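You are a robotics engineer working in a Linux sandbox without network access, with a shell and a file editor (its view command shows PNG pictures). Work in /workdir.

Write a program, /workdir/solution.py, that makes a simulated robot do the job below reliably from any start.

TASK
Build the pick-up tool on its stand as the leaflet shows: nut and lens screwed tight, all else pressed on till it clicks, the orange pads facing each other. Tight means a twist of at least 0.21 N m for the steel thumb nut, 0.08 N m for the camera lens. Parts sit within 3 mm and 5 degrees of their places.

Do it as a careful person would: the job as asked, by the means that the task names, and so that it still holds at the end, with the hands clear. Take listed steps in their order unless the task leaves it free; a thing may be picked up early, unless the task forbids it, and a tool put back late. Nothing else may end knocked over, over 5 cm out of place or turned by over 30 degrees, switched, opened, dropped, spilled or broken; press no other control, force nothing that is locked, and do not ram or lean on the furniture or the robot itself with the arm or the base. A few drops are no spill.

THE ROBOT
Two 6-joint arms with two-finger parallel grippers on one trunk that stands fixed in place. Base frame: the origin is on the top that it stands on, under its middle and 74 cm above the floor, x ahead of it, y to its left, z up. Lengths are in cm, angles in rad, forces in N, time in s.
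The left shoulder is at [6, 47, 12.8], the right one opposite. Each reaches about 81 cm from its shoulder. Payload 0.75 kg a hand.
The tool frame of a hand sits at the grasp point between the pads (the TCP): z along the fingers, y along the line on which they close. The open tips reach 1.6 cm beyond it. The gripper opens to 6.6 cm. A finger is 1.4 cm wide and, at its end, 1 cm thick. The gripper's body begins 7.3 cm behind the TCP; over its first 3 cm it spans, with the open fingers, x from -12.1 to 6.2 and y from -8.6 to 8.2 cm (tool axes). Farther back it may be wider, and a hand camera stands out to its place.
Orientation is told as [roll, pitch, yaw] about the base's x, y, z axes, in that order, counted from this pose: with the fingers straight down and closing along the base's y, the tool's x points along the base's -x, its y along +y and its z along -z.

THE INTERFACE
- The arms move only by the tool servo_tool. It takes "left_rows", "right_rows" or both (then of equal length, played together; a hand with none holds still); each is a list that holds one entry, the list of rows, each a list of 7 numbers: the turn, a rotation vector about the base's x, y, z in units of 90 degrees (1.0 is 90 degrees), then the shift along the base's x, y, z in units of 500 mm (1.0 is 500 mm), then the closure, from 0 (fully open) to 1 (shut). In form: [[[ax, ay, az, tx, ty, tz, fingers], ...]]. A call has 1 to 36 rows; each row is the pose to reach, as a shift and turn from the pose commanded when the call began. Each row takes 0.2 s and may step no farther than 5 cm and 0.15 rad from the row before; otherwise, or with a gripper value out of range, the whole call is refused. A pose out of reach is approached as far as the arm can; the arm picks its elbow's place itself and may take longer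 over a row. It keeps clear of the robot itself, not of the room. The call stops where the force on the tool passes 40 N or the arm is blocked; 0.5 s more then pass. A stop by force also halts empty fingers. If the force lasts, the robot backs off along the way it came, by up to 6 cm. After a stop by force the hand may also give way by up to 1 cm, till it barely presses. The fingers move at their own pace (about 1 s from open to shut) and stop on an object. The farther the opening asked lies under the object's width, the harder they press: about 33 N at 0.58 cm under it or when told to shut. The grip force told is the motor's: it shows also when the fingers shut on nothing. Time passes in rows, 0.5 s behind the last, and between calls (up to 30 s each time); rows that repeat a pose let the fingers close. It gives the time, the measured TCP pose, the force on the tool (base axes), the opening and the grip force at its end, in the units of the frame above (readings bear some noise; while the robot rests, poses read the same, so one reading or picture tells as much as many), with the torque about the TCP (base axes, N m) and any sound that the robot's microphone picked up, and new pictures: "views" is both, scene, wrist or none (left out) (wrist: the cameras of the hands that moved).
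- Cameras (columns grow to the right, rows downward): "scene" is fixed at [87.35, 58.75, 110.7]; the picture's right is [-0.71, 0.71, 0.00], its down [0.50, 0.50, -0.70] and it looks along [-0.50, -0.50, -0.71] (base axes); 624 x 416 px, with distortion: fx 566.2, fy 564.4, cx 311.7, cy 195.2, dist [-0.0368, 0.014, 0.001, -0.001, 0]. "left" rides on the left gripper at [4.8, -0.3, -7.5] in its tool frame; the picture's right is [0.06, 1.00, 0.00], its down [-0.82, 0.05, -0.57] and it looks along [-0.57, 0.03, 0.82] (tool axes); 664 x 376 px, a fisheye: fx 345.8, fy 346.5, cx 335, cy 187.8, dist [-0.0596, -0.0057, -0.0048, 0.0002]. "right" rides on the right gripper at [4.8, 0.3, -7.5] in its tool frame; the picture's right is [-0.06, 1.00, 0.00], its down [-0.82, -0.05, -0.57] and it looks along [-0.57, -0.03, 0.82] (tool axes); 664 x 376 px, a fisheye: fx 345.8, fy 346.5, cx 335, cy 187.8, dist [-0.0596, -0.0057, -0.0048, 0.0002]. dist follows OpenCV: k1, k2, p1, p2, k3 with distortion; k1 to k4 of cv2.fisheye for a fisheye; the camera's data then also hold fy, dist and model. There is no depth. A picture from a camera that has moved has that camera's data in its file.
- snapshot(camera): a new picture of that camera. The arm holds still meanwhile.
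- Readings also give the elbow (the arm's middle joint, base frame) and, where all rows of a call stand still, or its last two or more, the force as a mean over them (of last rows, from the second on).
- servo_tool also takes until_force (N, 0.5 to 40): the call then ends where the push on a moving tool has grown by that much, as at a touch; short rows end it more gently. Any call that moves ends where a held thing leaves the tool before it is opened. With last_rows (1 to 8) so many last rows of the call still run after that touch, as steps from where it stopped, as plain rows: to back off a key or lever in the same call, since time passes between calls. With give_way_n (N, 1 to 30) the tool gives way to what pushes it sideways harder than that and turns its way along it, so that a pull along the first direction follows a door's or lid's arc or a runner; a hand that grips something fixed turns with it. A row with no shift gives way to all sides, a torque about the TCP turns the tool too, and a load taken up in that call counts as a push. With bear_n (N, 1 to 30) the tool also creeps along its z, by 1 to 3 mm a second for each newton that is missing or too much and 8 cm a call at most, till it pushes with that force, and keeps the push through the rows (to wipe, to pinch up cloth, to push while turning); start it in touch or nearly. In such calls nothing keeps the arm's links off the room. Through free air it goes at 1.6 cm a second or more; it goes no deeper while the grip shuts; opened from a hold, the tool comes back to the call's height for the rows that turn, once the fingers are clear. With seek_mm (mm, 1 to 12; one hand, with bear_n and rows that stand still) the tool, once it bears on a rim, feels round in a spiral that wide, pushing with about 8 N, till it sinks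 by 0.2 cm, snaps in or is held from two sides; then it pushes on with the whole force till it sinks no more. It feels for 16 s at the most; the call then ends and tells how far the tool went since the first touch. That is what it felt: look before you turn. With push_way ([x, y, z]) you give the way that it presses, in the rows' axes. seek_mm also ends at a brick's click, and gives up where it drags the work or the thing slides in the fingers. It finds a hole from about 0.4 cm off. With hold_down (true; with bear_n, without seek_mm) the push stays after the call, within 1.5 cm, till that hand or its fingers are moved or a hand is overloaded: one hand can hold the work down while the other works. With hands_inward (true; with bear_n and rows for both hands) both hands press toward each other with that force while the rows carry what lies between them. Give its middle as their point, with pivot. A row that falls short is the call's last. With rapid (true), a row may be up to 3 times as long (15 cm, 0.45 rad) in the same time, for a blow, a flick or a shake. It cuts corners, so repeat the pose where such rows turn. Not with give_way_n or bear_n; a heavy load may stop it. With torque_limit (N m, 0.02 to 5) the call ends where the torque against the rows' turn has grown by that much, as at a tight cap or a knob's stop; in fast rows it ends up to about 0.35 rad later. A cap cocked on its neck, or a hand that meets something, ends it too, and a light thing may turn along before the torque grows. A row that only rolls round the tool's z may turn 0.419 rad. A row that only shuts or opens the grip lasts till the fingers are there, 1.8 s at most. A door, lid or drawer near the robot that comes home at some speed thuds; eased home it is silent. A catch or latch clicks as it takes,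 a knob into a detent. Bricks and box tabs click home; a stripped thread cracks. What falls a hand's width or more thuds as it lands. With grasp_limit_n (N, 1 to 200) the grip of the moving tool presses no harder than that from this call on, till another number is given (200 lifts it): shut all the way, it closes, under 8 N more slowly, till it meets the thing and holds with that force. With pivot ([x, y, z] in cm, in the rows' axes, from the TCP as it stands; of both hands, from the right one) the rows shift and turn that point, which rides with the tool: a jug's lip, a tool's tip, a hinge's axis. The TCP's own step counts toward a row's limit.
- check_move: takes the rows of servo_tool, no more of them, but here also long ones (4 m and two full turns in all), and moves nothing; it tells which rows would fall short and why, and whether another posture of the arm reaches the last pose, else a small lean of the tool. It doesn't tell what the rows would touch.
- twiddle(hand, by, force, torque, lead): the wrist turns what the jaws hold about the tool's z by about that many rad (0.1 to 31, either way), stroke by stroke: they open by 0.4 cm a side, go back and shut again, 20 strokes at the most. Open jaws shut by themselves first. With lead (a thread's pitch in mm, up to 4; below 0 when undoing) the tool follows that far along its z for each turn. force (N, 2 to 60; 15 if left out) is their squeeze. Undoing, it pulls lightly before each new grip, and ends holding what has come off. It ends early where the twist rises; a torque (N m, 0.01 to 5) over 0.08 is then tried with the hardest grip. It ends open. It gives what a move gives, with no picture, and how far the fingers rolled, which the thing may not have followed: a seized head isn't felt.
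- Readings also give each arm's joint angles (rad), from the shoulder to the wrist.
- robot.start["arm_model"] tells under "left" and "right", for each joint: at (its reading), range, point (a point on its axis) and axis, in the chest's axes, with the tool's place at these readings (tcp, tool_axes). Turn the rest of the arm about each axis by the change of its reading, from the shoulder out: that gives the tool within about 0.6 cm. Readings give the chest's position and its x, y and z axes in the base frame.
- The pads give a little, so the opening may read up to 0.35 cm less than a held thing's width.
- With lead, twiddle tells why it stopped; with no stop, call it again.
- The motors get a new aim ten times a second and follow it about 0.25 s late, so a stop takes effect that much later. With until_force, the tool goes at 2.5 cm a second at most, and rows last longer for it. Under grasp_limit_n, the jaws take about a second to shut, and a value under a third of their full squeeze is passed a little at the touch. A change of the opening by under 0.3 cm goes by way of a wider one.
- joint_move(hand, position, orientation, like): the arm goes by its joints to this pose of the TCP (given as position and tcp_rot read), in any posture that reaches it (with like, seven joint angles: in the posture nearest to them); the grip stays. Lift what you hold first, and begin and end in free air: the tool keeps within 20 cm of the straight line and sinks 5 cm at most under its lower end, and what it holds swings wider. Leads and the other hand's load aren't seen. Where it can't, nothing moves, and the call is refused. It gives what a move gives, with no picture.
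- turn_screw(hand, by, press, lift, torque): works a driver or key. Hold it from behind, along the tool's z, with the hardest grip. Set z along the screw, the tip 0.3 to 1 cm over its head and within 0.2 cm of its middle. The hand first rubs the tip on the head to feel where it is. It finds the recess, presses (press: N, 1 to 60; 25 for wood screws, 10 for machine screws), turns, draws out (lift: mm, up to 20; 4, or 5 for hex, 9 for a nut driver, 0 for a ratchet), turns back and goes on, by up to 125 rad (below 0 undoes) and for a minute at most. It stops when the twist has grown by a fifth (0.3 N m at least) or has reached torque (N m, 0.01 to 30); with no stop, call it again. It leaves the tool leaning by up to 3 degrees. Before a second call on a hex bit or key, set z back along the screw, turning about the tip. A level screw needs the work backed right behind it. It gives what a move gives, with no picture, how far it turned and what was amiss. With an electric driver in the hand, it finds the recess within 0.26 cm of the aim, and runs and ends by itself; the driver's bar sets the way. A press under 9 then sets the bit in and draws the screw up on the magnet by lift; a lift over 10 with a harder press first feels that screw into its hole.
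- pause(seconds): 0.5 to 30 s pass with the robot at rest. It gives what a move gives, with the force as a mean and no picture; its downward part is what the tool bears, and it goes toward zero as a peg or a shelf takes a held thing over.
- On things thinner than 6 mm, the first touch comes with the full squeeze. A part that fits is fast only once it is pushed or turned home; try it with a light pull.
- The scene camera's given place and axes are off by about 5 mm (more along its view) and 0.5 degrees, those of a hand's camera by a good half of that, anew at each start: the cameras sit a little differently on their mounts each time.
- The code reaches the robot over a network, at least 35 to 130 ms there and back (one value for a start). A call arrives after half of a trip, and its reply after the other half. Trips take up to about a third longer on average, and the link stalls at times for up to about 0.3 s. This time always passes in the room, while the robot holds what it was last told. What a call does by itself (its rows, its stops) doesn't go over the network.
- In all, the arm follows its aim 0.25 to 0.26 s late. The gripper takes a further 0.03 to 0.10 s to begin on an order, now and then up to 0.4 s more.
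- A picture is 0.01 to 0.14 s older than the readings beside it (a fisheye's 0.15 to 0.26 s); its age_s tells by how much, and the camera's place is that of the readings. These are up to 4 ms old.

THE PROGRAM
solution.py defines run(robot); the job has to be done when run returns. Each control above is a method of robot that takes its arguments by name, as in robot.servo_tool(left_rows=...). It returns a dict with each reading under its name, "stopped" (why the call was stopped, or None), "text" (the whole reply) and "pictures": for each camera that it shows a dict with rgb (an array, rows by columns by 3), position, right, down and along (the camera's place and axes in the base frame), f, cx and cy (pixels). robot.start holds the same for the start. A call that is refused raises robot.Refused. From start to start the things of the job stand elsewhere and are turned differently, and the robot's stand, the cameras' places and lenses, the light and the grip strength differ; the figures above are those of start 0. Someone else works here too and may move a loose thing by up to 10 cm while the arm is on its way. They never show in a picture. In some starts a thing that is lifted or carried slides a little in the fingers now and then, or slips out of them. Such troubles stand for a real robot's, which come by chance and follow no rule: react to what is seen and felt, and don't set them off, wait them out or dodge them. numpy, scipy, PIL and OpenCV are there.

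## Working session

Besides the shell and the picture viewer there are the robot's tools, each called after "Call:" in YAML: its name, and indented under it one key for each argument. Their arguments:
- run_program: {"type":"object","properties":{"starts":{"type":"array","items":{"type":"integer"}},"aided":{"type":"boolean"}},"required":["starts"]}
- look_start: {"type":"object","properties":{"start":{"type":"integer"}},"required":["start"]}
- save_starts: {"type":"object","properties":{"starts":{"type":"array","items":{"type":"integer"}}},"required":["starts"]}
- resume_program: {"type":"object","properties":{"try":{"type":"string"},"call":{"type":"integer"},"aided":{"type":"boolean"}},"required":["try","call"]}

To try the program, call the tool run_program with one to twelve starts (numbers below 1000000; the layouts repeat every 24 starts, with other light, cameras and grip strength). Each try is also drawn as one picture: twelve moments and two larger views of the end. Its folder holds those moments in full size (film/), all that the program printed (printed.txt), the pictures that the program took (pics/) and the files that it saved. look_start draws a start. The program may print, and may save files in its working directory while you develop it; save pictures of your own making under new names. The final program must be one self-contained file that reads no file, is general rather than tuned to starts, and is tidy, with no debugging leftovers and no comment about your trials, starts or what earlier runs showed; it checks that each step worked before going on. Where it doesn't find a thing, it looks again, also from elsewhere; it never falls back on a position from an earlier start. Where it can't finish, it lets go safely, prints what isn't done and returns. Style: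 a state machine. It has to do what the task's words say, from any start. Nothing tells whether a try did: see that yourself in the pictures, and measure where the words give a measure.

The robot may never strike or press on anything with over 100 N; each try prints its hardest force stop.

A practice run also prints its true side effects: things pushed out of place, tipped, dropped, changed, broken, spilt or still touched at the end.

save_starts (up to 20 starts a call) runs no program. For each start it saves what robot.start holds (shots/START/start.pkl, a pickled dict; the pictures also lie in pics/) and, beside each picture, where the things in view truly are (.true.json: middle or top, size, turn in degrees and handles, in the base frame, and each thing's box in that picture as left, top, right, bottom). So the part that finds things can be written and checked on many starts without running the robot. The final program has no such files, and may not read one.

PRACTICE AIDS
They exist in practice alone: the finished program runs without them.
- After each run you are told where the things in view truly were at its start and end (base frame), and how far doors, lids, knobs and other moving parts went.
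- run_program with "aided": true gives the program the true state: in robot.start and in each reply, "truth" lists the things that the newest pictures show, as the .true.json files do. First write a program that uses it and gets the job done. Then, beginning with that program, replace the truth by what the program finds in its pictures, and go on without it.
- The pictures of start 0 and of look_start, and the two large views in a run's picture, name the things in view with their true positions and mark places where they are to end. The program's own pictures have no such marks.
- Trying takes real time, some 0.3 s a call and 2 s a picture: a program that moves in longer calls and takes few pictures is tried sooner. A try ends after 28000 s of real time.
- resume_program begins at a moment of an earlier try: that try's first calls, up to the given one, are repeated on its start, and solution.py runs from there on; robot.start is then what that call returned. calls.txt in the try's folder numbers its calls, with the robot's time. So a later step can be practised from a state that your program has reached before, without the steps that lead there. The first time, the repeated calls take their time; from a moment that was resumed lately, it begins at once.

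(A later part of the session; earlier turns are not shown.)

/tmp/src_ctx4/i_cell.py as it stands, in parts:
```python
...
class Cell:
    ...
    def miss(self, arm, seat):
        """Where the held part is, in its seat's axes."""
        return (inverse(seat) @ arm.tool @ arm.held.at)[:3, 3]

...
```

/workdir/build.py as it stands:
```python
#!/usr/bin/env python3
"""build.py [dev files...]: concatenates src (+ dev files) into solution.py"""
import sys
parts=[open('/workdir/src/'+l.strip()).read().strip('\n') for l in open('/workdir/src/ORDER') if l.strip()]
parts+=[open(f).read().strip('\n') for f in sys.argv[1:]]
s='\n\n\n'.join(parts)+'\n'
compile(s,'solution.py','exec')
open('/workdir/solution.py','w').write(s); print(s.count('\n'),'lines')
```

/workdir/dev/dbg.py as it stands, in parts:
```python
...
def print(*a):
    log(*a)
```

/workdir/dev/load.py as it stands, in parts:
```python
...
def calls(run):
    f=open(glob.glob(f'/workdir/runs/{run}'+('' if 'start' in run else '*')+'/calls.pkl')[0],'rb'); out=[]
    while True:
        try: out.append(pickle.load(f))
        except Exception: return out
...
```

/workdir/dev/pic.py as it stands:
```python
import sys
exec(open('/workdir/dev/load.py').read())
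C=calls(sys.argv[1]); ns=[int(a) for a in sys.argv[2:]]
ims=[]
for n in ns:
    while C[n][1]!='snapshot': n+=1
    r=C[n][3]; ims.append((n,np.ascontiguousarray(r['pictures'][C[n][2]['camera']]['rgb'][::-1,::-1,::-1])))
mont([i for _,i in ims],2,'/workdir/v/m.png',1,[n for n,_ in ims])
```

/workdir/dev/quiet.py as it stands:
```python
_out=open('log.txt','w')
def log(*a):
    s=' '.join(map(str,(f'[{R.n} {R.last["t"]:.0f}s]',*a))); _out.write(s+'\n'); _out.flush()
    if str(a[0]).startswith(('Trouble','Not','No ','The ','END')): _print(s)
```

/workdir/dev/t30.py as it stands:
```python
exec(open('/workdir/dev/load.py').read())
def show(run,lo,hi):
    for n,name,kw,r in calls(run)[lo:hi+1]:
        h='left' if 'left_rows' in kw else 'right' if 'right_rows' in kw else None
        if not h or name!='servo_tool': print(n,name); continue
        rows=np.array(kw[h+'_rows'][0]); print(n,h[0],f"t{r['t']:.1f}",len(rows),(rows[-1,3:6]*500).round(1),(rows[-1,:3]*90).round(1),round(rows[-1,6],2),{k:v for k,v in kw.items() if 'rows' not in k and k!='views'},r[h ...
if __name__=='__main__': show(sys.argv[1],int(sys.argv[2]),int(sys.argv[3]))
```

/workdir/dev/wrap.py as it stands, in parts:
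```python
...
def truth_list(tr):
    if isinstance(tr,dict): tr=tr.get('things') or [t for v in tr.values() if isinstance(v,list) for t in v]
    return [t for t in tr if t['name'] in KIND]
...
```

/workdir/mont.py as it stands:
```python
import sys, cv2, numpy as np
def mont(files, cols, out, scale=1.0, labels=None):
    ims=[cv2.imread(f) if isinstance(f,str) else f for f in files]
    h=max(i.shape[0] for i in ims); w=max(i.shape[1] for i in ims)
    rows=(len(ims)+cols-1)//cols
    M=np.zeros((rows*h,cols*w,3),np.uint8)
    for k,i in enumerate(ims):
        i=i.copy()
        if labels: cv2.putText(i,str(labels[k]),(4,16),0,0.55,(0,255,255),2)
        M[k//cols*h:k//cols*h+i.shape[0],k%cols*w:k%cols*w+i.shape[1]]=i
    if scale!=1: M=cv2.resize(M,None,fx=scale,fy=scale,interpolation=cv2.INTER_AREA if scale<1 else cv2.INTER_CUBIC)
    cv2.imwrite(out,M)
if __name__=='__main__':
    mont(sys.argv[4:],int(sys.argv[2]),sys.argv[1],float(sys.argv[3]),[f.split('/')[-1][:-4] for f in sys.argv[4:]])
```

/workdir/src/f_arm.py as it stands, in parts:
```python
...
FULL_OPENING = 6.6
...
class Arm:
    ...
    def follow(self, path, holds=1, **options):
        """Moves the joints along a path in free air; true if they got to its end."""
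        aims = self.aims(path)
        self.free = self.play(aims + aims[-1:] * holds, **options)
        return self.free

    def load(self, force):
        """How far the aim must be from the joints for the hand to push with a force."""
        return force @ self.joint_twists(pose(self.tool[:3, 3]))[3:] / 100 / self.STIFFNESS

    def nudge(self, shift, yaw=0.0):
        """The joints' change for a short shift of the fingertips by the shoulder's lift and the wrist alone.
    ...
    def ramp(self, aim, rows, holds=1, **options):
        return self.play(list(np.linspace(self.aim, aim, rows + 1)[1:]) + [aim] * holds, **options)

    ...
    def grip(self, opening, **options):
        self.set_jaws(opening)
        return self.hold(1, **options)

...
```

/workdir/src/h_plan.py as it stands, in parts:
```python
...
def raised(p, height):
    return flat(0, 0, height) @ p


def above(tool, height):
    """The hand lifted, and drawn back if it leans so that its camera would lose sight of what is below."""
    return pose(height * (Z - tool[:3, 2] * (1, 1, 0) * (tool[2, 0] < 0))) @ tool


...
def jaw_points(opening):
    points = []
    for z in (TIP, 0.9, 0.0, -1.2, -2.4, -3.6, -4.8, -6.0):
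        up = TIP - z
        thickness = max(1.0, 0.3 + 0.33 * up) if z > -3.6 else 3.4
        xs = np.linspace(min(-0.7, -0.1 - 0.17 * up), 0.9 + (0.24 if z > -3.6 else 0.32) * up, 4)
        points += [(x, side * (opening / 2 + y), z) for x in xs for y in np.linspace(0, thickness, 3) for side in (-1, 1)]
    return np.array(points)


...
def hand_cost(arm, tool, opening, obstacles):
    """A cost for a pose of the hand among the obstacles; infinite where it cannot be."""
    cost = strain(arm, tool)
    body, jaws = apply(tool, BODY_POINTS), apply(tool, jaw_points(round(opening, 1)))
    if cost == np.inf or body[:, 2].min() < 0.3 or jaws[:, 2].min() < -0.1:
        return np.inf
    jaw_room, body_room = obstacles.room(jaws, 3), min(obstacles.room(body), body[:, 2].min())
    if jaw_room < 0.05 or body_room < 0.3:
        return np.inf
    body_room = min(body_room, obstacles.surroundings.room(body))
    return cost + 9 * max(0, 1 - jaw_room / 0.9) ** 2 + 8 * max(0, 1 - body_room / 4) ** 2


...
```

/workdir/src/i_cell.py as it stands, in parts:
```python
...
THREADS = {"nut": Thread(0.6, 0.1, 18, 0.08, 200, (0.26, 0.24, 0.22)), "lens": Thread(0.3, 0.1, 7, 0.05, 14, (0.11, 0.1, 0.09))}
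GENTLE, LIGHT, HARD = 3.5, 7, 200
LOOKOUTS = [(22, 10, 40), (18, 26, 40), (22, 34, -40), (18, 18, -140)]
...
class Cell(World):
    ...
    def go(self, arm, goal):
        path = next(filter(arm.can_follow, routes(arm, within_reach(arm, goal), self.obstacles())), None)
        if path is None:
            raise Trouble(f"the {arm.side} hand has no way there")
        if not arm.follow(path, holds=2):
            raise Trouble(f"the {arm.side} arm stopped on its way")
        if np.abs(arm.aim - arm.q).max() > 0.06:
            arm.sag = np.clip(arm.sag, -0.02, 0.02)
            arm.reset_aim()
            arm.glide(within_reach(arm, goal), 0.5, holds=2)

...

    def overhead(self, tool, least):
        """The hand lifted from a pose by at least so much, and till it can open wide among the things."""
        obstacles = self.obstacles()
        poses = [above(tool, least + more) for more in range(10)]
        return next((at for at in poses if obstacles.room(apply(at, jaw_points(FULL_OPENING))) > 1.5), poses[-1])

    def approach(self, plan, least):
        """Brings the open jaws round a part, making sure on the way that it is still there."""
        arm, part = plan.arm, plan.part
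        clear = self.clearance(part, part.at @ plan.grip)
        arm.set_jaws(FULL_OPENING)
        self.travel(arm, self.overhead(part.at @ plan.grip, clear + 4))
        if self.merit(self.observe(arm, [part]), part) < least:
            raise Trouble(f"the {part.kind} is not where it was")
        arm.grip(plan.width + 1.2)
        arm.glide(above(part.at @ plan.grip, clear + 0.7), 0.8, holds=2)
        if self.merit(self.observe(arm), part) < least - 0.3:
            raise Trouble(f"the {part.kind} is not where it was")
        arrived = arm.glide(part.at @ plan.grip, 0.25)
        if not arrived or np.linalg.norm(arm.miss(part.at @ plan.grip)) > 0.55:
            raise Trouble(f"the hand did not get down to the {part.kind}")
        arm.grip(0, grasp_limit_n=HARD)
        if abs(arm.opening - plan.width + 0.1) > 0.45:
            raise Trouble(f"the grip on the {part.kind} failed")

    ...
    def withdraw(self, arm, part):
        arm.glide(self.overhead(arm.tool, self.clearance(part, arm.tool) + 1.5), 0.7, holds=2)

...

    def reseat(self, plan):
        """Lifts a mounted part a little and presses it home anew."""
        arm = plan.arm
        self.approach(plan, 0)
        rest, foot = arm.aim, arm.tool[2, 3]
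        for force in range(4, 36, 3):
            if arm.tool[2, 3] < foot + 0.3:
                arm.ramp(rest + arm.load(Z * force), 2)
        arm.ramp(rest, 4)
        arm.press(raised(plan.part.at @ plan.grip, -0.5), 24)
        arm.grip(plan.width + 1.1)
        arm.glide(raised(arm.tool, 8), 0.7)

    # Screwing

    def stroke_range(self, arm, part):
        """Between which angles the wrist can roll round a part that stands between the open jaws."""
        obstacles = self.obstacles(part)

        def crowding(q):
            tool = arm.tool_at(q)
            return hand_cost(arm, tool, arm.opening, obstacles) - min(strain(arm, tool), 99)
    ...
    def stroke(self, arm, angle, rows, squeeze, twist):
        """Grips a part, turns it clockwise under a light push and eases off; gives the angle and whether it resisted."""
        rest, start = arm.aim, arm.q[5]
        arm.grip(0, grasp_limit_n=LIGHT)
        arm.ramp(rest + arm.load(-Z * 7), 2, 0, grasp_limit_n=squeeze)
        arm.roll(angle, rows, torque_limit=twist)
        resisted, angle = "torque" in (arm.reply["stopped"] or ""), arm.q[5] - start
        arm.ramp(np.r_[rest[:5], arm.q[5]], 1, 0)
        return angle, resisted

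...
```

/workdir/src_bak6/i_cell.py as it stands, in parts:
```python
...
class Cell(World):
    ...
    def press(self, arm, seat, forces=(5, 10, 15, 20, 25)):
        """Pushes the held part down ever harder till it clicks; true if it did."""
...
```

```bash
cd /workdir && grep -v " see " runs/041_start7/log.txt | cut -c1-190 | sed -n 1,22p; python3 dev/t30.py 041_start7 62 84 | cut -c1-170; grep -h "pop" -r runs/041_start1/log.txt | head -2; python3 - <<'E'
exec(open('/workdir/dev/load.py').read())
C=calls('041_start1'); print(C[428][3]['text'][-700:])
E
```

```text
[28 62s] SURVEY missing ['stand']
[28 62s]  sightings 0.92 stan1.24(12,-6,-0.0,t0) stan1.17(13,-5,0.3,t3) stan1.03(12,-6,-0.0,t3)
[32 72s]  sightings 1.1 stan1.25(12,-6,0.0,t0)
[36 77s] == state31 real 101s plate [ 5. 19.] l c13.3 w3.80 -89/-0>-105/-0 (4s)
[39 82s]  merit plate 1.34
[42 85s]  merit plate 1.04
[60 109s]  sink True  15.5/56 12.8/40 12.7/19 12.6/23 9.2/8 8.5/3 7.0/5 5.8/13 4.9/6 4.8/7 0.5/4 xy [-0.  -0.4]
[62 115s]  inserted False [ 1.5  0.3  3.9 -1.   0.2 -0.2] grip 23.0
[65 118s] CHECK plate CHOOSE sup0.72 [ 1.1 -0.   0.6 -0.7  0.2 -0.2] true [12.7, -6.0] z4.3 yaw-90.0 tilt0
[69 124s] == state64 real 160s nut [29. -3.] r c5.2 w2.75 119/-0>16/-1 (7s)
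[72 130s]  merit nut 1.38
[75 133s]  merit nut 1.34
[97 160s]  sink False  19.0/8 17.1/8 14.9/10 12.9/11 11.9/9 7.5/11 6.6/10 5.4/6 3.6/4 2.5/5 2.5/6 2.5/6 2.5/6 2.5/6 2.5/6 xy [0.6 0.1]
[98 160s]  inserted False [-0.2  0.4  6.8  0.3  0.   0.2] grip 23.2
[101 164s] CHECK nut TIGHTEN sup0.53 [-0.1  0.3  6.6 -0.5  0.5  0.2] true [12.7, -6.0] z7.3 yaw-79.0 tilt0
[103 166s]  range [0.72 2.8 ] at 1.12
[113 178s]  stroke 2.07/2.08 False sq18 tw0.08 at [ 0.  -0.9  0.3]
[122 191s]  stroke 2.07/2.08 False sq18 tw0.08 at [ 0.8 -0.2 -0.2]
[130 202s]  stroke 2.08/2.08 False sq18 tw0.08 at [-0.   0.8  0.3]
[138 214s]  stroke 2.07/2.08 False sq18 tw0.08 at [ 0.2  0.2 -0.4]
[146 225s]  stroke 2.07/2.08 False sq18 tw0.08 at [ 1.2  0.2 -0.3]
[154 236s]  stroke 2.07/2.08 False sq18 tw0.08 at [0.6 0.5 0.5]
62 snapshot
63 l t116.5 1 [0. 0. 0.] [0. 0. 0.] 0.28 {} [11.8, -6.44, 6.8] [   1.5   -0.9 -105.6] F [-0.4, -11.7, 5.8] 4.69 0.0  
64 l t118.3 6 [ 0.2 -1.9 39.4] [-1.4 -0.2  0. ] 0.28 {} [12.25, -6.42, 9.21] [   1.4   -0.3 -105.1] F [-1.3, 0.1, -5.2] 4.73 0.0  
65 snapshot
66 check_move
67 l t124.4 23 [162.8 469.8 114.8] [ -3.5   2.4 104.4] 0.28 {} [28.81, 39.94, 22.86] [-0.5 -3.7 -0.9] F [7.7, -3.4, 4.4] 4.73 0.0  
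68 check_move
69 check_move
70 check_move
71 r t129.9 23 [   5.3  377.7 -156.1] [ -4.1   1.6 119.9] 0.0 {} [28.61, -3.47, 6.17] [ -0.7   2.2 121.8] F [-6.0, -12.0, 0.2] 6.6 0.1  
72 snapshot
73 r t131.5 1 [0. 0. 0.] [0. 0. 0.] 0.4 {} [28.66, -3.35, 6.19] [ -0.9   2.1 122. ] F [-4.5, -9.1, 0.5] 3.91 0.0  
74 r t133.1 5 [  6.   -2.  -25.1] [ 0.5  0.5 -2.1] 0.4 {} [29.14, -3.02, 4.21] [ -1.5   1.  121. ] F [0.5, 1.6, 3.3] 3.91 0.0  
75 snapshot
76 r t136.2 11 [ -4.6   0.7 -22.8] [-0.5 -0.4  0.8] 0.4 {} [29.2, -3.17, 2.08] [ -1.4   1.5 120.7] F [2.9, 1.4, 8.5] 3.91 0.1  
77 r t137.2 1 [0. 0. 0.] [0. 0. 0.] 1.0 {'grasp_limit_n': 200} [29.14, -3.1, 2.09] [ -1.6   1.5 120.9] F [1.9, 1.7, 7.1] 2.7 22.8  
78 r t138.8 5 [ 1.8  3.2 42.5] [ 1.2 -0.7 -0.1] 1.0 {} [28.94, -3.39, 4.24] [ -0.5   2.2 120.8] F [-0.4, -0.6, -7.0] 2.7 23.0  
79 check_move
80 r t143.7 21 [-165.9  -26.2   83.3] [   7.     4.3 -102.7] 1.0 {} [12.76, -5.31, 13.58] [ 0.9 -3.1 17.9] F [3.2, 13.8, 0.2] 2.7 23.0  
81 snapshot
82 r t146.4 9 [ -1.6  -2.1 -33.6] [ 0.7 -0.3  0.3] 1.0 {} [12.52, -5.66, 11.07] [ 2.3 -4.1 18.1] F [1.1, -2.3, 1.9] 2.7 23.1  
83 snapshot
84 r t147.6 2 [ 0.4 -0.  -2. ] [-0.2 -0.1  0. ] 1.0 {} [12.52, -5.63, 10.88] [ 2.2 -4.  18.1] F [0.9, -1.6, 2.1] 2.7 23.1  
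[428 629s]   ! pop 
[527 754s]   ! pop 
, 0.27]
left_torque: [-0.03, 0.01, 0.04]
left_gripper_width: 5.04
left_grasp_force: 0.1
left_joint angles: [0.295, -0.457, 0.0, 2.021, -0.026, 1.574, 0.264]
left_elbow: [-1.43, 49.03, 42.37]
right_position: [11.96, 1.5, 11.82]
right_tcp_rot: [0.065, -0.018, 0.962]
right_wrist_force: [-1.6, -6.7, 0.0]
right_mean force: [-1.33, -5.14, 0.14]
right_torque: [0.08, -0.19, -0.11]
right_gripper_width: 3.84
right_grasp_force: 6.8
right_joint angles: [1.428, 0.452, 0.0, 1.3, 0.051, 1.346, 0.456]
right_elbow: [8.59, -28.73, 37.24]
right joints allow a turn about the tool's z of: [2.618, -3.491]
chest position: [0.0, 0.01, 12.79]
chest axes: [[1.0, 0.0, 0.0], [0.0, 1.0, 0.0], [0.0, 0.0, 1.0]]
heard: pop
```

```bash
cd /workdir && python3 - <<'E'
exec(open('/workdir/dev/load.py').read())
C=calls('041_start7'); print((np.array(C[80][2]['right_rows'][0])[:12]*[90,90,90,50,50,50,1]).round(1))
for n in (72,75,81):
    print(n,[(t['centre'],t['tilt']) for t in truth_list(C[n][3].get('truth') or []) if t['name']=='gripper finger'])
E
python3 dev/pic.py 041_start7 72 75; grep -E "^\[(72|75|81) " runs/041_start7/log.txt
```

```text
[[ -0.   -0.   -0.1  -0.   -0.1   2.8   1. ]
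 [ -0.   -0.1  -0.3  -0.1  -0.2   5.6   1. ]
 [  0.3   0.1  -6.8  -1.2  -0.2   5.6   1. ]
 [  0.8   0.2 -13.1  -2.3  -0.1   5.8   1. ]
 [  1.3   0.3 -19.5  -3.4  -0.1   6.1   1. ]
 [  1.8   0.5 -25.9  -4.4  -0.1   6.3   1. ]
 [  2.3   0.7 -32.3  -5.5  -0.2   6.5   1. ]
 [  2.8   0.9 -38.7  -6.6  -0.3   6.7   1. ]
 [  3.3   1.1 -45.1  -7.6  -0.4   6.9   1. ]
 [  3.8   1.4 -51.5  -8.7  -0.5   7.1   1. ]
 [  4.2   1.6 -57.9  -9.7  -0.7   7.3   1. ]
 [  4.7   2.  -64.3 -10.7  -0.9   7.5   1. ]]
72 [([24.5, -5.2, 2.2], 0), ([38.3, -27.6, 2.2], 0)]
75 [([24.5, -5.2, 2.2], 0), ([38.3, -27.6, 2.2], 0)]
81 [([23.0, -6.5, 0.6], 84), ([38.3, -27.6, 2.2], 0)]
[72 130s]  see diff:81 plat:63 nut:81 ring:65 fing:55 
[72 130s]  merit nut 1.38
[75 133s]  see diff:75 nut:75 fing:48 
[75 133s]  merit nut 1.34
[81 144s]  see plat:72 nut:82 fing:1 rest:50 cup:78 stan:48 
```

View /workdir/v/m.png

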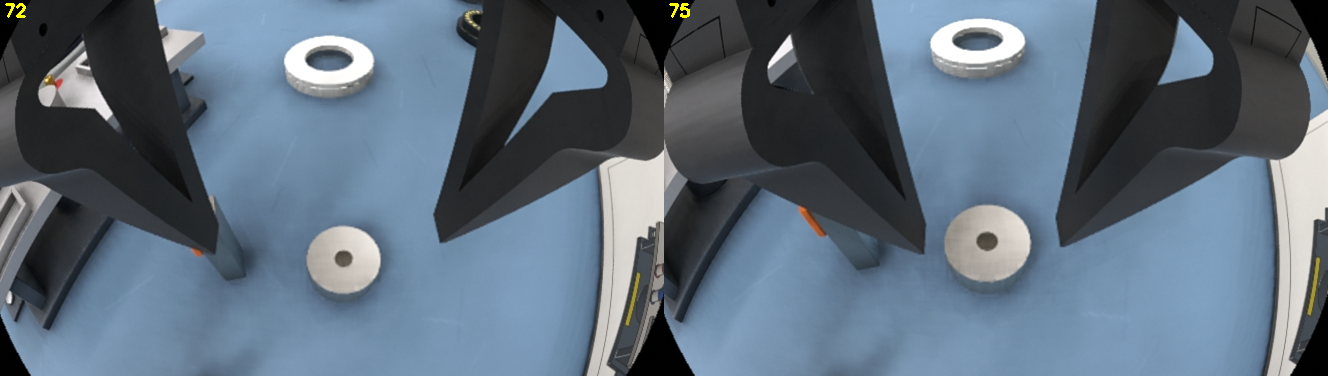

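```bash
cd /workdir && python3 dev/t30.py 041_start1 519 540 | cut -c1-140;  python3 dev/t30.py 041_start2 555 566| cut -c1-140; python3 dev/t30.py 041_start2 491 496| cut -c1-140; python3 dev/t30.py 041_start7 606 620| cut -c1-140
```

```text
519 snapshot
520 r t746.4 15 [ -5.8   1.4 -34.8] [-0.2  0.   0.5] 0.21 {} [11.81, 1.32, 8.71] [ 2.7  1.9 -2.5] F [0.5, 2.3, 4.0] 5.22 0.1  
521 r t747.4 1 [0. 0. 0.] [0. 0. 0.] 1.0 {'grasp_limit_n': 200} [11.8, 1.43, 8.64] [ 3.   1.9 -2.4] F [1.6, 5.5, 5.4] 3.94 25.3 snap 
522 r t748.5 3 [0.2 1.8 5. ] [ 0.7 -0.1 -0. ] 1.0 {} [11.8, 1.43, 8.65] [ 2.8  1.9 -2.4] F [-0.2, -2.0, 1.9] 3.94 24.9  
523 r t749.7 3 [0.2 1.3 3.8] [ 0.5 -0.1 -0. ] 1.0 {} [11.8, 1.43, 8.65] [ 2.8  1.9 -2.4] F [-0.5, -7.6, -6.8] 3.94 24.8  
524 r t750.8 3 [0.2 1.3 3.8] [ 0.5 -0.1 -0. ] 1.0 {} [11.8, 1.43, 8.65] [ 2.8  1.9 -2.4] F [0.8, 2.7, -4.7] 3.94 24.9  
525 r t752.0 3 [0.2 1.2 3.8] [ 0.5 -0.1 -0. ] 1.0 {} [11.81, 1.43, 8.65] [ 2.8  1.8 -2.4] F [1.2, 1.0, -7.7] 3.94 25.6  
526 r t753.1 3 [0.2 1.2 3.8] [ 0.5 -0.1  0. ] 1.0 {} [11.81, 1.42, 8.65] [ 2.8  1.8 -2.4] F [-0.3, -4.5, -8.8] 3.94 25.1  
527 r t754.3 3 [0.2 1.2 3.8] [ 0.5 -0.1 -0. ] 1.0 {} [11.81, 1.44, 9.01] [ 2.7  1.8 -2.3] F [-0.4, -5.2, -8.0] 3.94 25.3 pop 
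528 r t755.8 5 [ -1.1  -8.  -24.1] [-3.3  0.5  0. ] 1.0 {} [11.78, 1.42, 8.63] [ 2.9  1.8 -2.2] F [1.1, 10.3, 6.9] 3.94 25.2 snap 
529 r t757.0 3 [-0.2 -1.4 -3.7] [-0.5  0.1  0. ] 1.0 {} [11.78, 1.43, 8.62] [ 2.9  1.9 -2.2] F [1.2, 4.0, 8.6] 3.94 25.2  
530 r t758.1 3 [-0.1 -1.4 -3.8] [-0.5  0.   0. ] 1.0 {} [11.77, 1.43, 8.62] [ 2.9  1.9 -2.2] F [1.2, -2.6, 8.5] 3.94 24.8  
531 r t759.3 3 [-0.  -1.5 -3.7] [-0.5  0.   0. ] 1.0 {} [11.77, 1.43, 8.62] [ 2.9  1.9 -2.2] F [0.0, -1.2, 9.6] 3.94 25.3  
532 r t760.5 3 [-0.  -1.5 -3.7] [-0.5  0.   0. ] 1.0 {} [11.77, 1.43, 8.62] [ 2.9  1.9 -2.2] F [0.5, 1.4, 15.0] 3.94 25.0  
533 r t761.6 3 [-0.  -1.5 -3.7] [-0.5  0.   0. ] 1.0 {} [11.77, 1.43, 8.61] [ 3.   1.9 -2.2] F [1.9, 8.7, 17.8] 3.94 25.2  
534 r t762.7 3 [-0.  -1.6 -3.8] [-0.6  0.   0. ] 1.0 {} [11.76, 1.43, 8.61] [ 3.   1.9 -2.1] F [-0.3, -5.3, 18.0] 3.94 24.5  
535 r t763.9 3 [ 0.  -1.6 -3.6] [-0.5  0.   0. ] 1.0 {} [11.76, 1.43, 8.6] [ 3.1  1.8 -2.1] F [2.1, 11.8, 27.0] 3.94 25.0  
536 r t765.0 3 [-0.  -1.7 -3.7] [-0.6  0.   0. ] 1.0 {} [11.76, 1.43, 8.6] [ 3.1  1.8 -2.1] F [1.9, 4.5, 25.6] 3.94 25.0  
537 r t766.0 2 [ 1.9 11.9 29.4] [ 4.2 -0.6 -0. ] 1.0 {} [11.78, 1.42, 8.6] [ 2.8  1.7 -2.1] F [0.2, -4.4, 1.8] 3.94 25.1  
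538 r t767.0 1 [0. 0. 0.] [0. 0. 0.] 0.22 {} [11.83, 1.25, 8.4] [ 2.1  1.5 -2. ] F [0.1, -8.1, 0.8] 5.15 0.1  
539 r t770.2 13 [-2.7  0.3 89.9] [1.  0.1 1.1] 0.22 {} [11.62, 1.36, 15.83] [ 1.4  1.8 -1.4] F [0.2, -1.7, -6.2] 5.15 0.0  
540 check_move
555 snapshot
556 r t830.0 17 [  1.5   1.2 -37.8] [-0.1  0.   0.1] 0.21 {} [12.37, 1.16, 8.75] [ 1.3 -0.5 -0.1] F [-0.7, 0.7, 3.6] 5.23 0.1  
557 r t831.0 1 [0. 0. 0.] [0. 0. 0.] 1.0 {'grasp_limit_n': 200} [12.33, 1.12, 8.71] [ 1.2 -0.4  0. ] F [-0.9, 0.8, 4.9] 3.92 32.5 snap 
558 r t832.2 3 [0.2 1.8 5. ] [ 0.7 -0.1 -0. ] 1.0 {} [12.33, 1.12, 8.71] [ 1.2 -0.4  0. ] F [-2.6, -10.0, -2.1] 3.92 33.3  
559 r t833.3 3 [0.2 1.3 3.8] [ 0.5 -0.1 -0. ] 1.0 {} [12.33, 1.13, 8.71] [ 1.  -0.4  0. ] F [-1.4, -7.6, -3.3] 3.92 32.8  
560 r t834.5 3 [0.2 1.2 3.8] [ 0.5 -0.1  0. ] 1.0 {} [12.33, 1.13, 8.71] [ 1.  -0.4  0. ] F [-1.2, -6.5, -5.4] 3.92 33.1  
561 r t835.7 3 [0.2 1.2 3.8] [ 0.5 -0.1 -0. ] 1.0 {} [12.33, 1.12, 8.71] [ 1.  -0.4  0. ] F [-3.2, -12.4, -9.8] 3.92 32.6  
562 r t836.9 3 [0.2 1.2 3.8] [ 0.5 -0.1 -0. ] 1.0 {} [12.33, 1.12, 8.71] [ 1.  -0.4  0. ] F [-2.6, -12.6, -12.9] 3.92 32.9  
563 r t838.0 3 [0.2 1.2 3.9] [ 0.5 -0.1 -0. ] 1.0 {} [12.33, 1.12, 8.72] [ 1.  -0.4  0. ] F [-3.1, -7.7, -13.3] 3.92 33.1  
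564 r t839.2 3 [0.2 1.1 3.9] [ 0.5 -0.1 -0. ] 1.0 {} [12.35, 1.17, 8.92] [ 1.  -0.3  0.2] F [-1.8, -2.0, -8.6] 3.92 33.0 pop 
565 r t840.4 3 [0.1 1.1 3.9] [ 0.5 -0.1 -0. ] 1.0 {} [12.35, 1.17, 8.99] [ 1.1 -0.3  0.2] F [0.6, 0.2, -9.0] 3.92 33.9  
566 r t841.5 3 [0.1 1.1 3.9] [ 0.5 -0.1 -0. ] 1.0 {} [12.49, 1.72, 10.34] [ 3.3 -0.8  0. ] F [-0.2, 2.8, -7.0] 3.92 32.7  
491 r t747.0 2 [-0.8 -0.4 -2.1] [-0.3  0.3 -0.1] 0.26 {} [12.41, 1.12, 11.63] [ 0.5  1.2 57.4] F [-0.8, -6.2, 0.2] 4.9 0.0  
492 r t748.7 1 [0. 0. 0.] [0. 0. 0.] 1.0 {'grasp_limit_n': 7} [12.33, 1.07, 11.58] [ 0.5  1.6 57.4] F [-1.8, -11.7, 1.1] 3.78 5.3  
493 r t749.7 2 [-0.1 -2.3 -8.8] [-1.2  0.1  0. ] 1.0 {'grasp_limit_n': 7} [12.28, 1.11, 11.37] [ 0.5  1.6 57.5] F [-1.6, -4.6, 5.3] 3.82 5.8
494 r t752.1 5 [-0.  0.  0.] [   0.6   -1.3 -108.9] 1.0 {'torque_limit': 0.05} [12.17, 1.27, 10.94] [  0.4   0.4 -50.1] F [0.8, 9.8, 6.8] 3.
495 r t752.9 1 [0.1 2.3 8.8] [ 1.1 -0.1  1.2] 1.0 {} [12.17, 1.27, 10.94] [  0.5   0.4 -50.2] F [1.1, 14.6, 0.4] 3.82 5.6  
496 r t753.8 1 [0. 0. 0.] [0. 0. 0.] 0.26 {} [12.2, 1.19, 10.96] [  0.5   0.1 -50.2] F [1.0, 11.8, -0.1] 4.91 0.1  
606 snapshot
607 r t840.4 15 [ -8.    0.4 -42.8] [-0.8  0.2  0.7] 0.21 {} [12.61, 0.94, 8.75] [ 0.4 -2.2  2.7] F [1.7, 0.9, 3.7] 5.25 0.1  
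608 r t841.9 1 [0. 0. 0.] [0. 0. 0.] 1.0 {'grasp_limit_n': 200} [12.58, 1.01, 8.71] [ 0.5 -2.3  2.7] F [1.8, 5.8, 5.1] 3.94 22.9 snap 
609 r t843.0 3 [0.2 1.8 5. ] [ 0.7 -0.1  0. ] 1.0 {} [12.58, 1.01, 8.71] [ 0.5 -2.3  2.7] F [0.6, 3.6, 1.2] 3.94 23.1  
610 r t844.2 3 [0.2 1.3 3.8] [ 0.5 -0.1  0. ] 1.0 {} [12.58, 1.01, 8.71] [ 0.5 -2.3  2.7] F [1.2, -2.0, -4.5] 3.94 22.6  
611 r t845.4 3 [0.2 1.3 3.8] [ 0.5 -0.1  0. ] 1.0 {} [12.58, 1.01, 8.71] [ 0.5 -2.3  2.7] F [0.8, 2.4, -4.2] 3.94 23.1  
612 r t846.6 3 [0.2 1.2 3.8] [ 0.5 -0.1  0. ] 1.0 {} [12.58, 1.01, 8.71] [ 0.5 -2.3  2.7] F [0.8, -0.6, -5.8] 3.94 22.5  
613 r t847.7 3 [0.1 1.2 3.8] [ 0.5 -0.1  0. ] 1.0 {} [12.58, 1.01, 8.7] [ 0.5 -2.3  2.7] F [0.4, -1.8, -10.5] 3.94 22.2  
614 r t848.9 3 [0.1 1.2 3.8] [ 0.5 -0.1  0. ] 1.0 {} [12.54, 1.04, 8.94] [ 0.5 -2.3  2.7] F [-0.4, -3.4, -9.1] 3.94 22.8 pop 
615 r t850.1 3 [0.1 1.2 3.9] [ 0.5 -0.1  0. ] 1.0 {} [12.58, 1.06, 9.01] [ 0.5 -2.3  2.7] F [-0.4, -2.8, -9.1] 3.94 23.1  
616 r t851.7 5 [ -1.1  -9.1 -28. ] [-3.9  0.5 -0. ] 1.0 {} [12.56, 1.03, 8.8] [ 0.7 -2.3  2.7] F [1.1, 5.4, 6.0] 3.94 22.5  
617 r t852.9 3 [-0.2 -1.4 -3.7] [-0.5  0.1 -0. ] 1.0 {} [12.58, 0.98, 8.7] [ 0.7 -2.3  2.7] F [1.1, 3.3, 7.3] 3.94 22.5 snap 
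618 r t853.9 2 [0.2 1.4 2.7] [ 0.5 -0.1  0. ] 1.0 {} [12.58, 0.98, 8.7] [ 0.7 -2.3  2.7] F [0.9, -1.9, 4.0] 3.94 23.0  
619 r t854.9 1 [0. 0. 0.] [0. 0. 0.] 0.22 {} [12.47, 0.93, 8.6] [ 0.4 -2.1  2.7] F [0.1, -1.2, 2.5] 5.13 0.2  
620 r t858.0 13 [-1.2 -0.1 94.6] [ 1.9 -0.1 -0.3] 0.22 {} [12.4, 0.89, 16.36] [ 0.1 -1.9  2.3] F [-0.5, -0.2, -5.1] 5.13 0.0  
```

```bash
cd /workdir && cat runs/0*/log.txt runs/0*/printed.txt 2>/dev/null | grep -o -E "! (snap|pop|thud|click|crack)[a-z, ]*" | sed 's/ stopped.*//' | sort | uniq -c; cat > /tmp/e.py <<'E'
p='/workdir/src/h_plan.py'; s=open(p).read()
s=s.replace("thickness = max(1.0, 0.3 + 0.33 * up) if z > -3.6 else 3.4","thickness = np.clip(0.3 + 0.6 * up, 1.0, 3.4)")
s=s.replace("for y in np.linspace(0, thickness, 3)","for y in np.linspace(0, thickness, 4)")
s=s.replace("9 * max(0, 1 - jaw_room / 0.9) ** 2","9 * max(0, 1 - jaw_room / 1.1) ** 2")
open(p,'w').write(s)
p='/workdir/src/i_cell.py'; s=open(p).read()
s=s.replace('''        if not arm.follow(path, holds=2):
''','''        if not (arm.follow(path[:-1], holds=1) and arm.follow(path[-1:], holds=2)):
''')
i=s.index('    def reseat(self, plan):'); j=s.index('    # Screwing')
s=s[:i]+'''    def reseat(self, plan):
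        """Grips a mounted part and, unless that alone makes it click, lifts it a little and presses it home anew."""
        arm, before = plan.arm, plan.arm.snaps - plan.arm.pops
        self.approach(plan, 0)
        rest, home, snaps = arm.aim, arm.tool, arm.snaps
        for _ in range(3):
            if arm.snaps - arm.pops > before or arm.snaps > snaps:
                break
            for step in range(1, 20):
                if arm.miss(home)[2] > -0.18:
                    arm.ramp(rest + arm.nudge(Z * 0.2 * step), 2, 0)
            arm.ramp(rest, 4)
            if arm.snaps == snaps:
                arm.press(raised(home, -0.4), 21)
        arm.grip(plan.width + 1.1)
        self.withdraw(arm, plan.part)

'''+s[j:]
s=s.replace('''        arm.grip(0, grasp_limit_n=LIGHT)
        arm.ramp(rest + arm.load(-Z * 7), 2, 0, grasp_limit_n=squeeze)
''','''        arm.grip(0, grasp_limit_n=TOUCH)
        arm.ramp(rest + arm.load(-Z * 7), 2, 0, grasp_limit_n=squeeze)
''').replace("GENTLE, LIGHT, HARD = 3.5, 7, 200","TOUCH, GENTLE, HARD = 2, 3.5, 200")
s=s.replace("poses = [above(tool, least + more) for more in range(10)]","poses = [above(tool, least + more) for more in range(12)]")
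open(p,'w').write(s)
E
python3 /tmp/e.py; sed -n '/^def routes/,$p' src/h_plan.py | tail -16; cat src/b_shape.py
```

```text
     47 ! pop 
      2 ! snap
     92 ! snap 
      4 ! snap, pop 
    narrow = []
    for detour in (None, (26, 20), (24, 36)):
        for height in (0, 10, 14, 18, 22, 27):
            stops = [raised(end, max(0, height - end[2, 3])) for end in ends]
            if detour:
                middle = arm.tool_at((arm.q + arm.joints(goal)) / 2)
                stops.insert(1, pose((detour[0], detour[1] * arm.sign, max(height, 10)), middle[:3, :3]))
            stops = [within_reach(arm, stop) for stop in stops]
            across = arm.paced(arm.joints(stops[0]), [arm.joints(stop) for stop in stops[1:]], 0.8)
            path = arm.line(stops[0], 3.0) + across + arm.line(goal, 3.0, stops[-1])
            wanting = max(want(q) for q in path)
            if wanting < 0.2:
                yield path
            elif wanting < 2 and min(map(clearance, path)) > min(0.5, *at_ends) - 0.1:
                narrow.append((wanting + 0.2 * len(narrow), path))
    yield from (path for _, path in sorted(narrow, key=lambda entry: entry[0]))
# ----------------------------------------------------------------------------------------
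# Solid models made of boxes and upright round pieces
# ----------------------------------------------------------------------------------------


def box(material, size_x, size_y, z0, z1, x=0.0, y=0.0):
    return [(material, False, x, y, z0, z1, size_x / 2, size_y / 2)]


def disc(material, diameter, z0, z1, x=0.0, y=0.0, bore=0.0):
    return [(material, True, x, y, z0, z1, diameter / 2, bore / 2)]


def rim(material, size_x, size_y, wall, z0, z1, x=0.0, y=0.0):
    pieces = []
    for side in (-1, 1):
        pieces += box(material, size_x, wall, z0, z1, x, y + side * (size_y - wall) / 2)
        pieces += box(material, wall, size_y - 2 * wall, z0, z1, x + side * (size_x - wall) / 2, y)
    return pieces


class Shape:
    """Pieces that rays can be cast at, and whose edges can be listed for a point of view."""

    def __init__(self, pieces, step=0.2):
        self.pieces = pieces
        self.material = np.array([MATERIALS.index(p[0]) for p in pieces])
        self.round = np.array([p[1] for p in pieces])
        self.x, self.y, self.z0, self.z1, self.a, self.b = np.array([p[2:] for p in pieces], float).T
        half_y = np.where(self.round, self.a, self.b)
        self.lows = np.c_[self.x - self.a, self.y - half_y, self.z0]
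        self.highs = np.c_[self.x + self.a, self.y + half_y, self.z1]
        self.low, self.high = self.lows.min(0), self.highs.max(0)
        self.radius = np.hypot(*np.maximum(-self.low, self.high)[:2])
        self.corners = np.stack(np.meshgrid(*np.c_[self.low, self.high]), -1).reshape(-1, 3)
        self.hull = np.stack(np.meshgrid(*(np.linspace(*ends, int(np.ptp(ends) / 2) + 2)
                                           for ends in np.c_[self.low, self.high])), -1).reshape(-1, 3)
        volumes = (self.highs - self.lows).prod(1)
        self.middle = volumes @ (self.lows + self.highs) / 2 / volumes.sum()
        sides = self.high - self.low
        self.girth = np.sqrt((sides[0] * sides[1] + 0.4 * sides[2] * sides[:2].mean()) / np.pi)
        self.step = step
        self.fixed_edges = [edge for i in range(len(pieces)) for edge in self._edges(i)]

    def _line(self, start, end):
        n = max(1, round(np.linalg.norm(end - start) / self.step))
        share = (np.arange(n)[:, None] + 0.5) / n
        return np.c_[start + share * (end - start), np.tile(unit(end - start), (n, 1))]

    def _edges(self, i):
        """Rows of a point and the edge's direction there."""
        low, high = self.lows[i], self.highs[i]
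        if self.round[i]:
            for radius in (r for r in (self.a[i], self.b[i]) if r > 0):
                n = max(10, round(2 * np.pi * radius / self.step))
                c, s = np.cos(np.arange(n) * 2 * np.pi / n), np.sin(np.arange(n) * 2 * np.pi / n)
                for z in [high[2]] + [low[2]] * bool(high[2] - low[2] > 0.05):
                    yield np.c_[self.x[i] + radius * c, self.y[i] + radius * s, 0 * c + z, -s, c, 0 * c]
            return
        ends = [{high[k]} if high[k] - low[k] < 0.05 else {low[k], high[k]} for k in range(3)]
        for k in range(3):
            for u in ends[(k + 1) % 3] if len(ends[k]) > 1 else ():
                for v in ends[(k + 2) % 3]:
                    yield self._line(np.roll([low[k], u, v], k), np.roll([high[k], u, v], k))

    def edges(self, eye):
        rows = list(self.fixed_edges)
        for i in np.flatnonzero(self.round & (self.z1 - self.z0 > 0.15)):
            away = eye[:2] - (self.x[i], self.y[i])
            if np.hypot(*away) > self.a[i] * 1.01:
                for side in (-1, 1):
                    angle = np.arctan2(away[1], away[0]) + side * np.arccos(self.a[i] / np.hypot(*away))
                    foot = np.array([self.x[i] + self.a[i] * np.cos(angle),
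                                     self.y[i] + self.a[i] * np.sin(angle), self.z0[i]])
                    rows.append(self._line(foot, foot + Z * (self.z1[i] - self.z0[i])))
        rows = np.vstack(rows)
        return rows[:, :3], rows[:, 3:]

    def cast(self, eye, rays):
        """For each ray: how many of its lengths away it hits, which piece, and which face (2 is level)."""
        rays = np.where(np.abs(rays) < 1e-9, 1e-9, rays).T.astype(np.float32, order="C")
        t0, t1 = ((ends - eye).T.astype(np.float32)[..., None] / rays[:, None] for ends in (self.lows, self.highs))
        near, far = np.minimum(t0, t1), np.maximum(t0, t1)
        enter, leave = near.max(0), far.min(0)
        k = self.round
        if k.any():
            offset = (eye[:2] - np.c_[self.x[k], self.y[k]]).astype(np.float32)
            square = rays[0] ** 2 + rays[1] ** 2
            middle = -(offset @ rays[:2]) / square
            miss = (offset[:, :1] * rays[1] - offset[:, 1:] * rays[0]) ** 2 / square
            outer, inner = (np.sqrt(np.maximum(np.float32(r[k, None] ** 2) - miss, 0) / square) for r in (self.a, self.b))
            start = np.maximum(near[2, k], middle - outer)
            enter[k] = np.where(np.abs(start - middle) < inner, middle + inner, start)
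            leave[k] = np.minimum(far[2, k], middle + outer)
        enter[(enter >= leave) | (enter < 0)] = np.inf
        piece, each = enter.argmin(0), np.arange(rays.shape[1])
        reach = enter[piece, each]
        return reach, piece, np.where(reach == near[2, piece, each], 2, ~k[piece] & (reach == near[1, piece, each]))

    def lowest(self, rotation):
        """The height of the lowest point when the shape is turned so."""
        up, half = rotation[2], (self.highs - self.lows) / 2
        across = np.where(self.round, self.a * np.hypot(*up[:2]), half[:, :2] @ np.abs(up[:2]))
        return ((self.lows + half) @ up - half[:, 2] * abs(up[2]) - across).min()

    def distance(self, points, stretch=1):
        """How far each point is from the shape, taken as reaching down to the bench; heights count stretched."""
        dx, dy = np.abs(points[:, :1] - self.x), np.abs(points[:, 1:2] - self.y)
        ex, ey = dx - self.a, dy - self.b
        beside = np.where(self.round, np.hypot(dx, dy) - self.a,
                          np.hypot(np.maximum(ex, 0), np.maximum(ey, 0)) + np.minimum(np.maximum(ex, ey), 0))
        above = (points[:, 2:] - self.z1) * stretch
        return (np.hypot(np.maximum(beside, 0), np.maximum(above, 0)) + np.minimum(np.maximum(beside, above), 0)).min(1)
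```

```bash
cd /workdir && cat > /tmp/e.py <<'E'
p='/workdir/src/i_cell.py'; s=open(p).read()
s=s.replace("if not (arm.follow(path[:-1], holds=1) and arm.follow(path[-1:], holds=2)):","if not arm.follow(path, holds=2):")
s=s.replace('''    def overhead(self, tool, least):
        """The hand lifted from a pose by at least so much, and till it can open wide among the things."""''','''    def overhead(self, tool, least, room=1.5):
        """The hand lifted from a pose by at least so much, and till it has this room to open wide among the things."""''')
s=s.replace("jaw_points(FULL_OPENING))) > 1.5), poses[-1])","jaw_points(FULL_OPENING))) > room), poses[-1])")
s=s.replace("self.overhead(part.at @ plan.grip, clear + 4))","self.overhead(part.at @ plan.grip, clear + 4, 2.7))")
open(p,'w').write(s)
E
python3 /tmp/e.py; python3 build.py dev/wrap.py dev/dbg.py dev/quiet.py
```

```text
2172 lines
```

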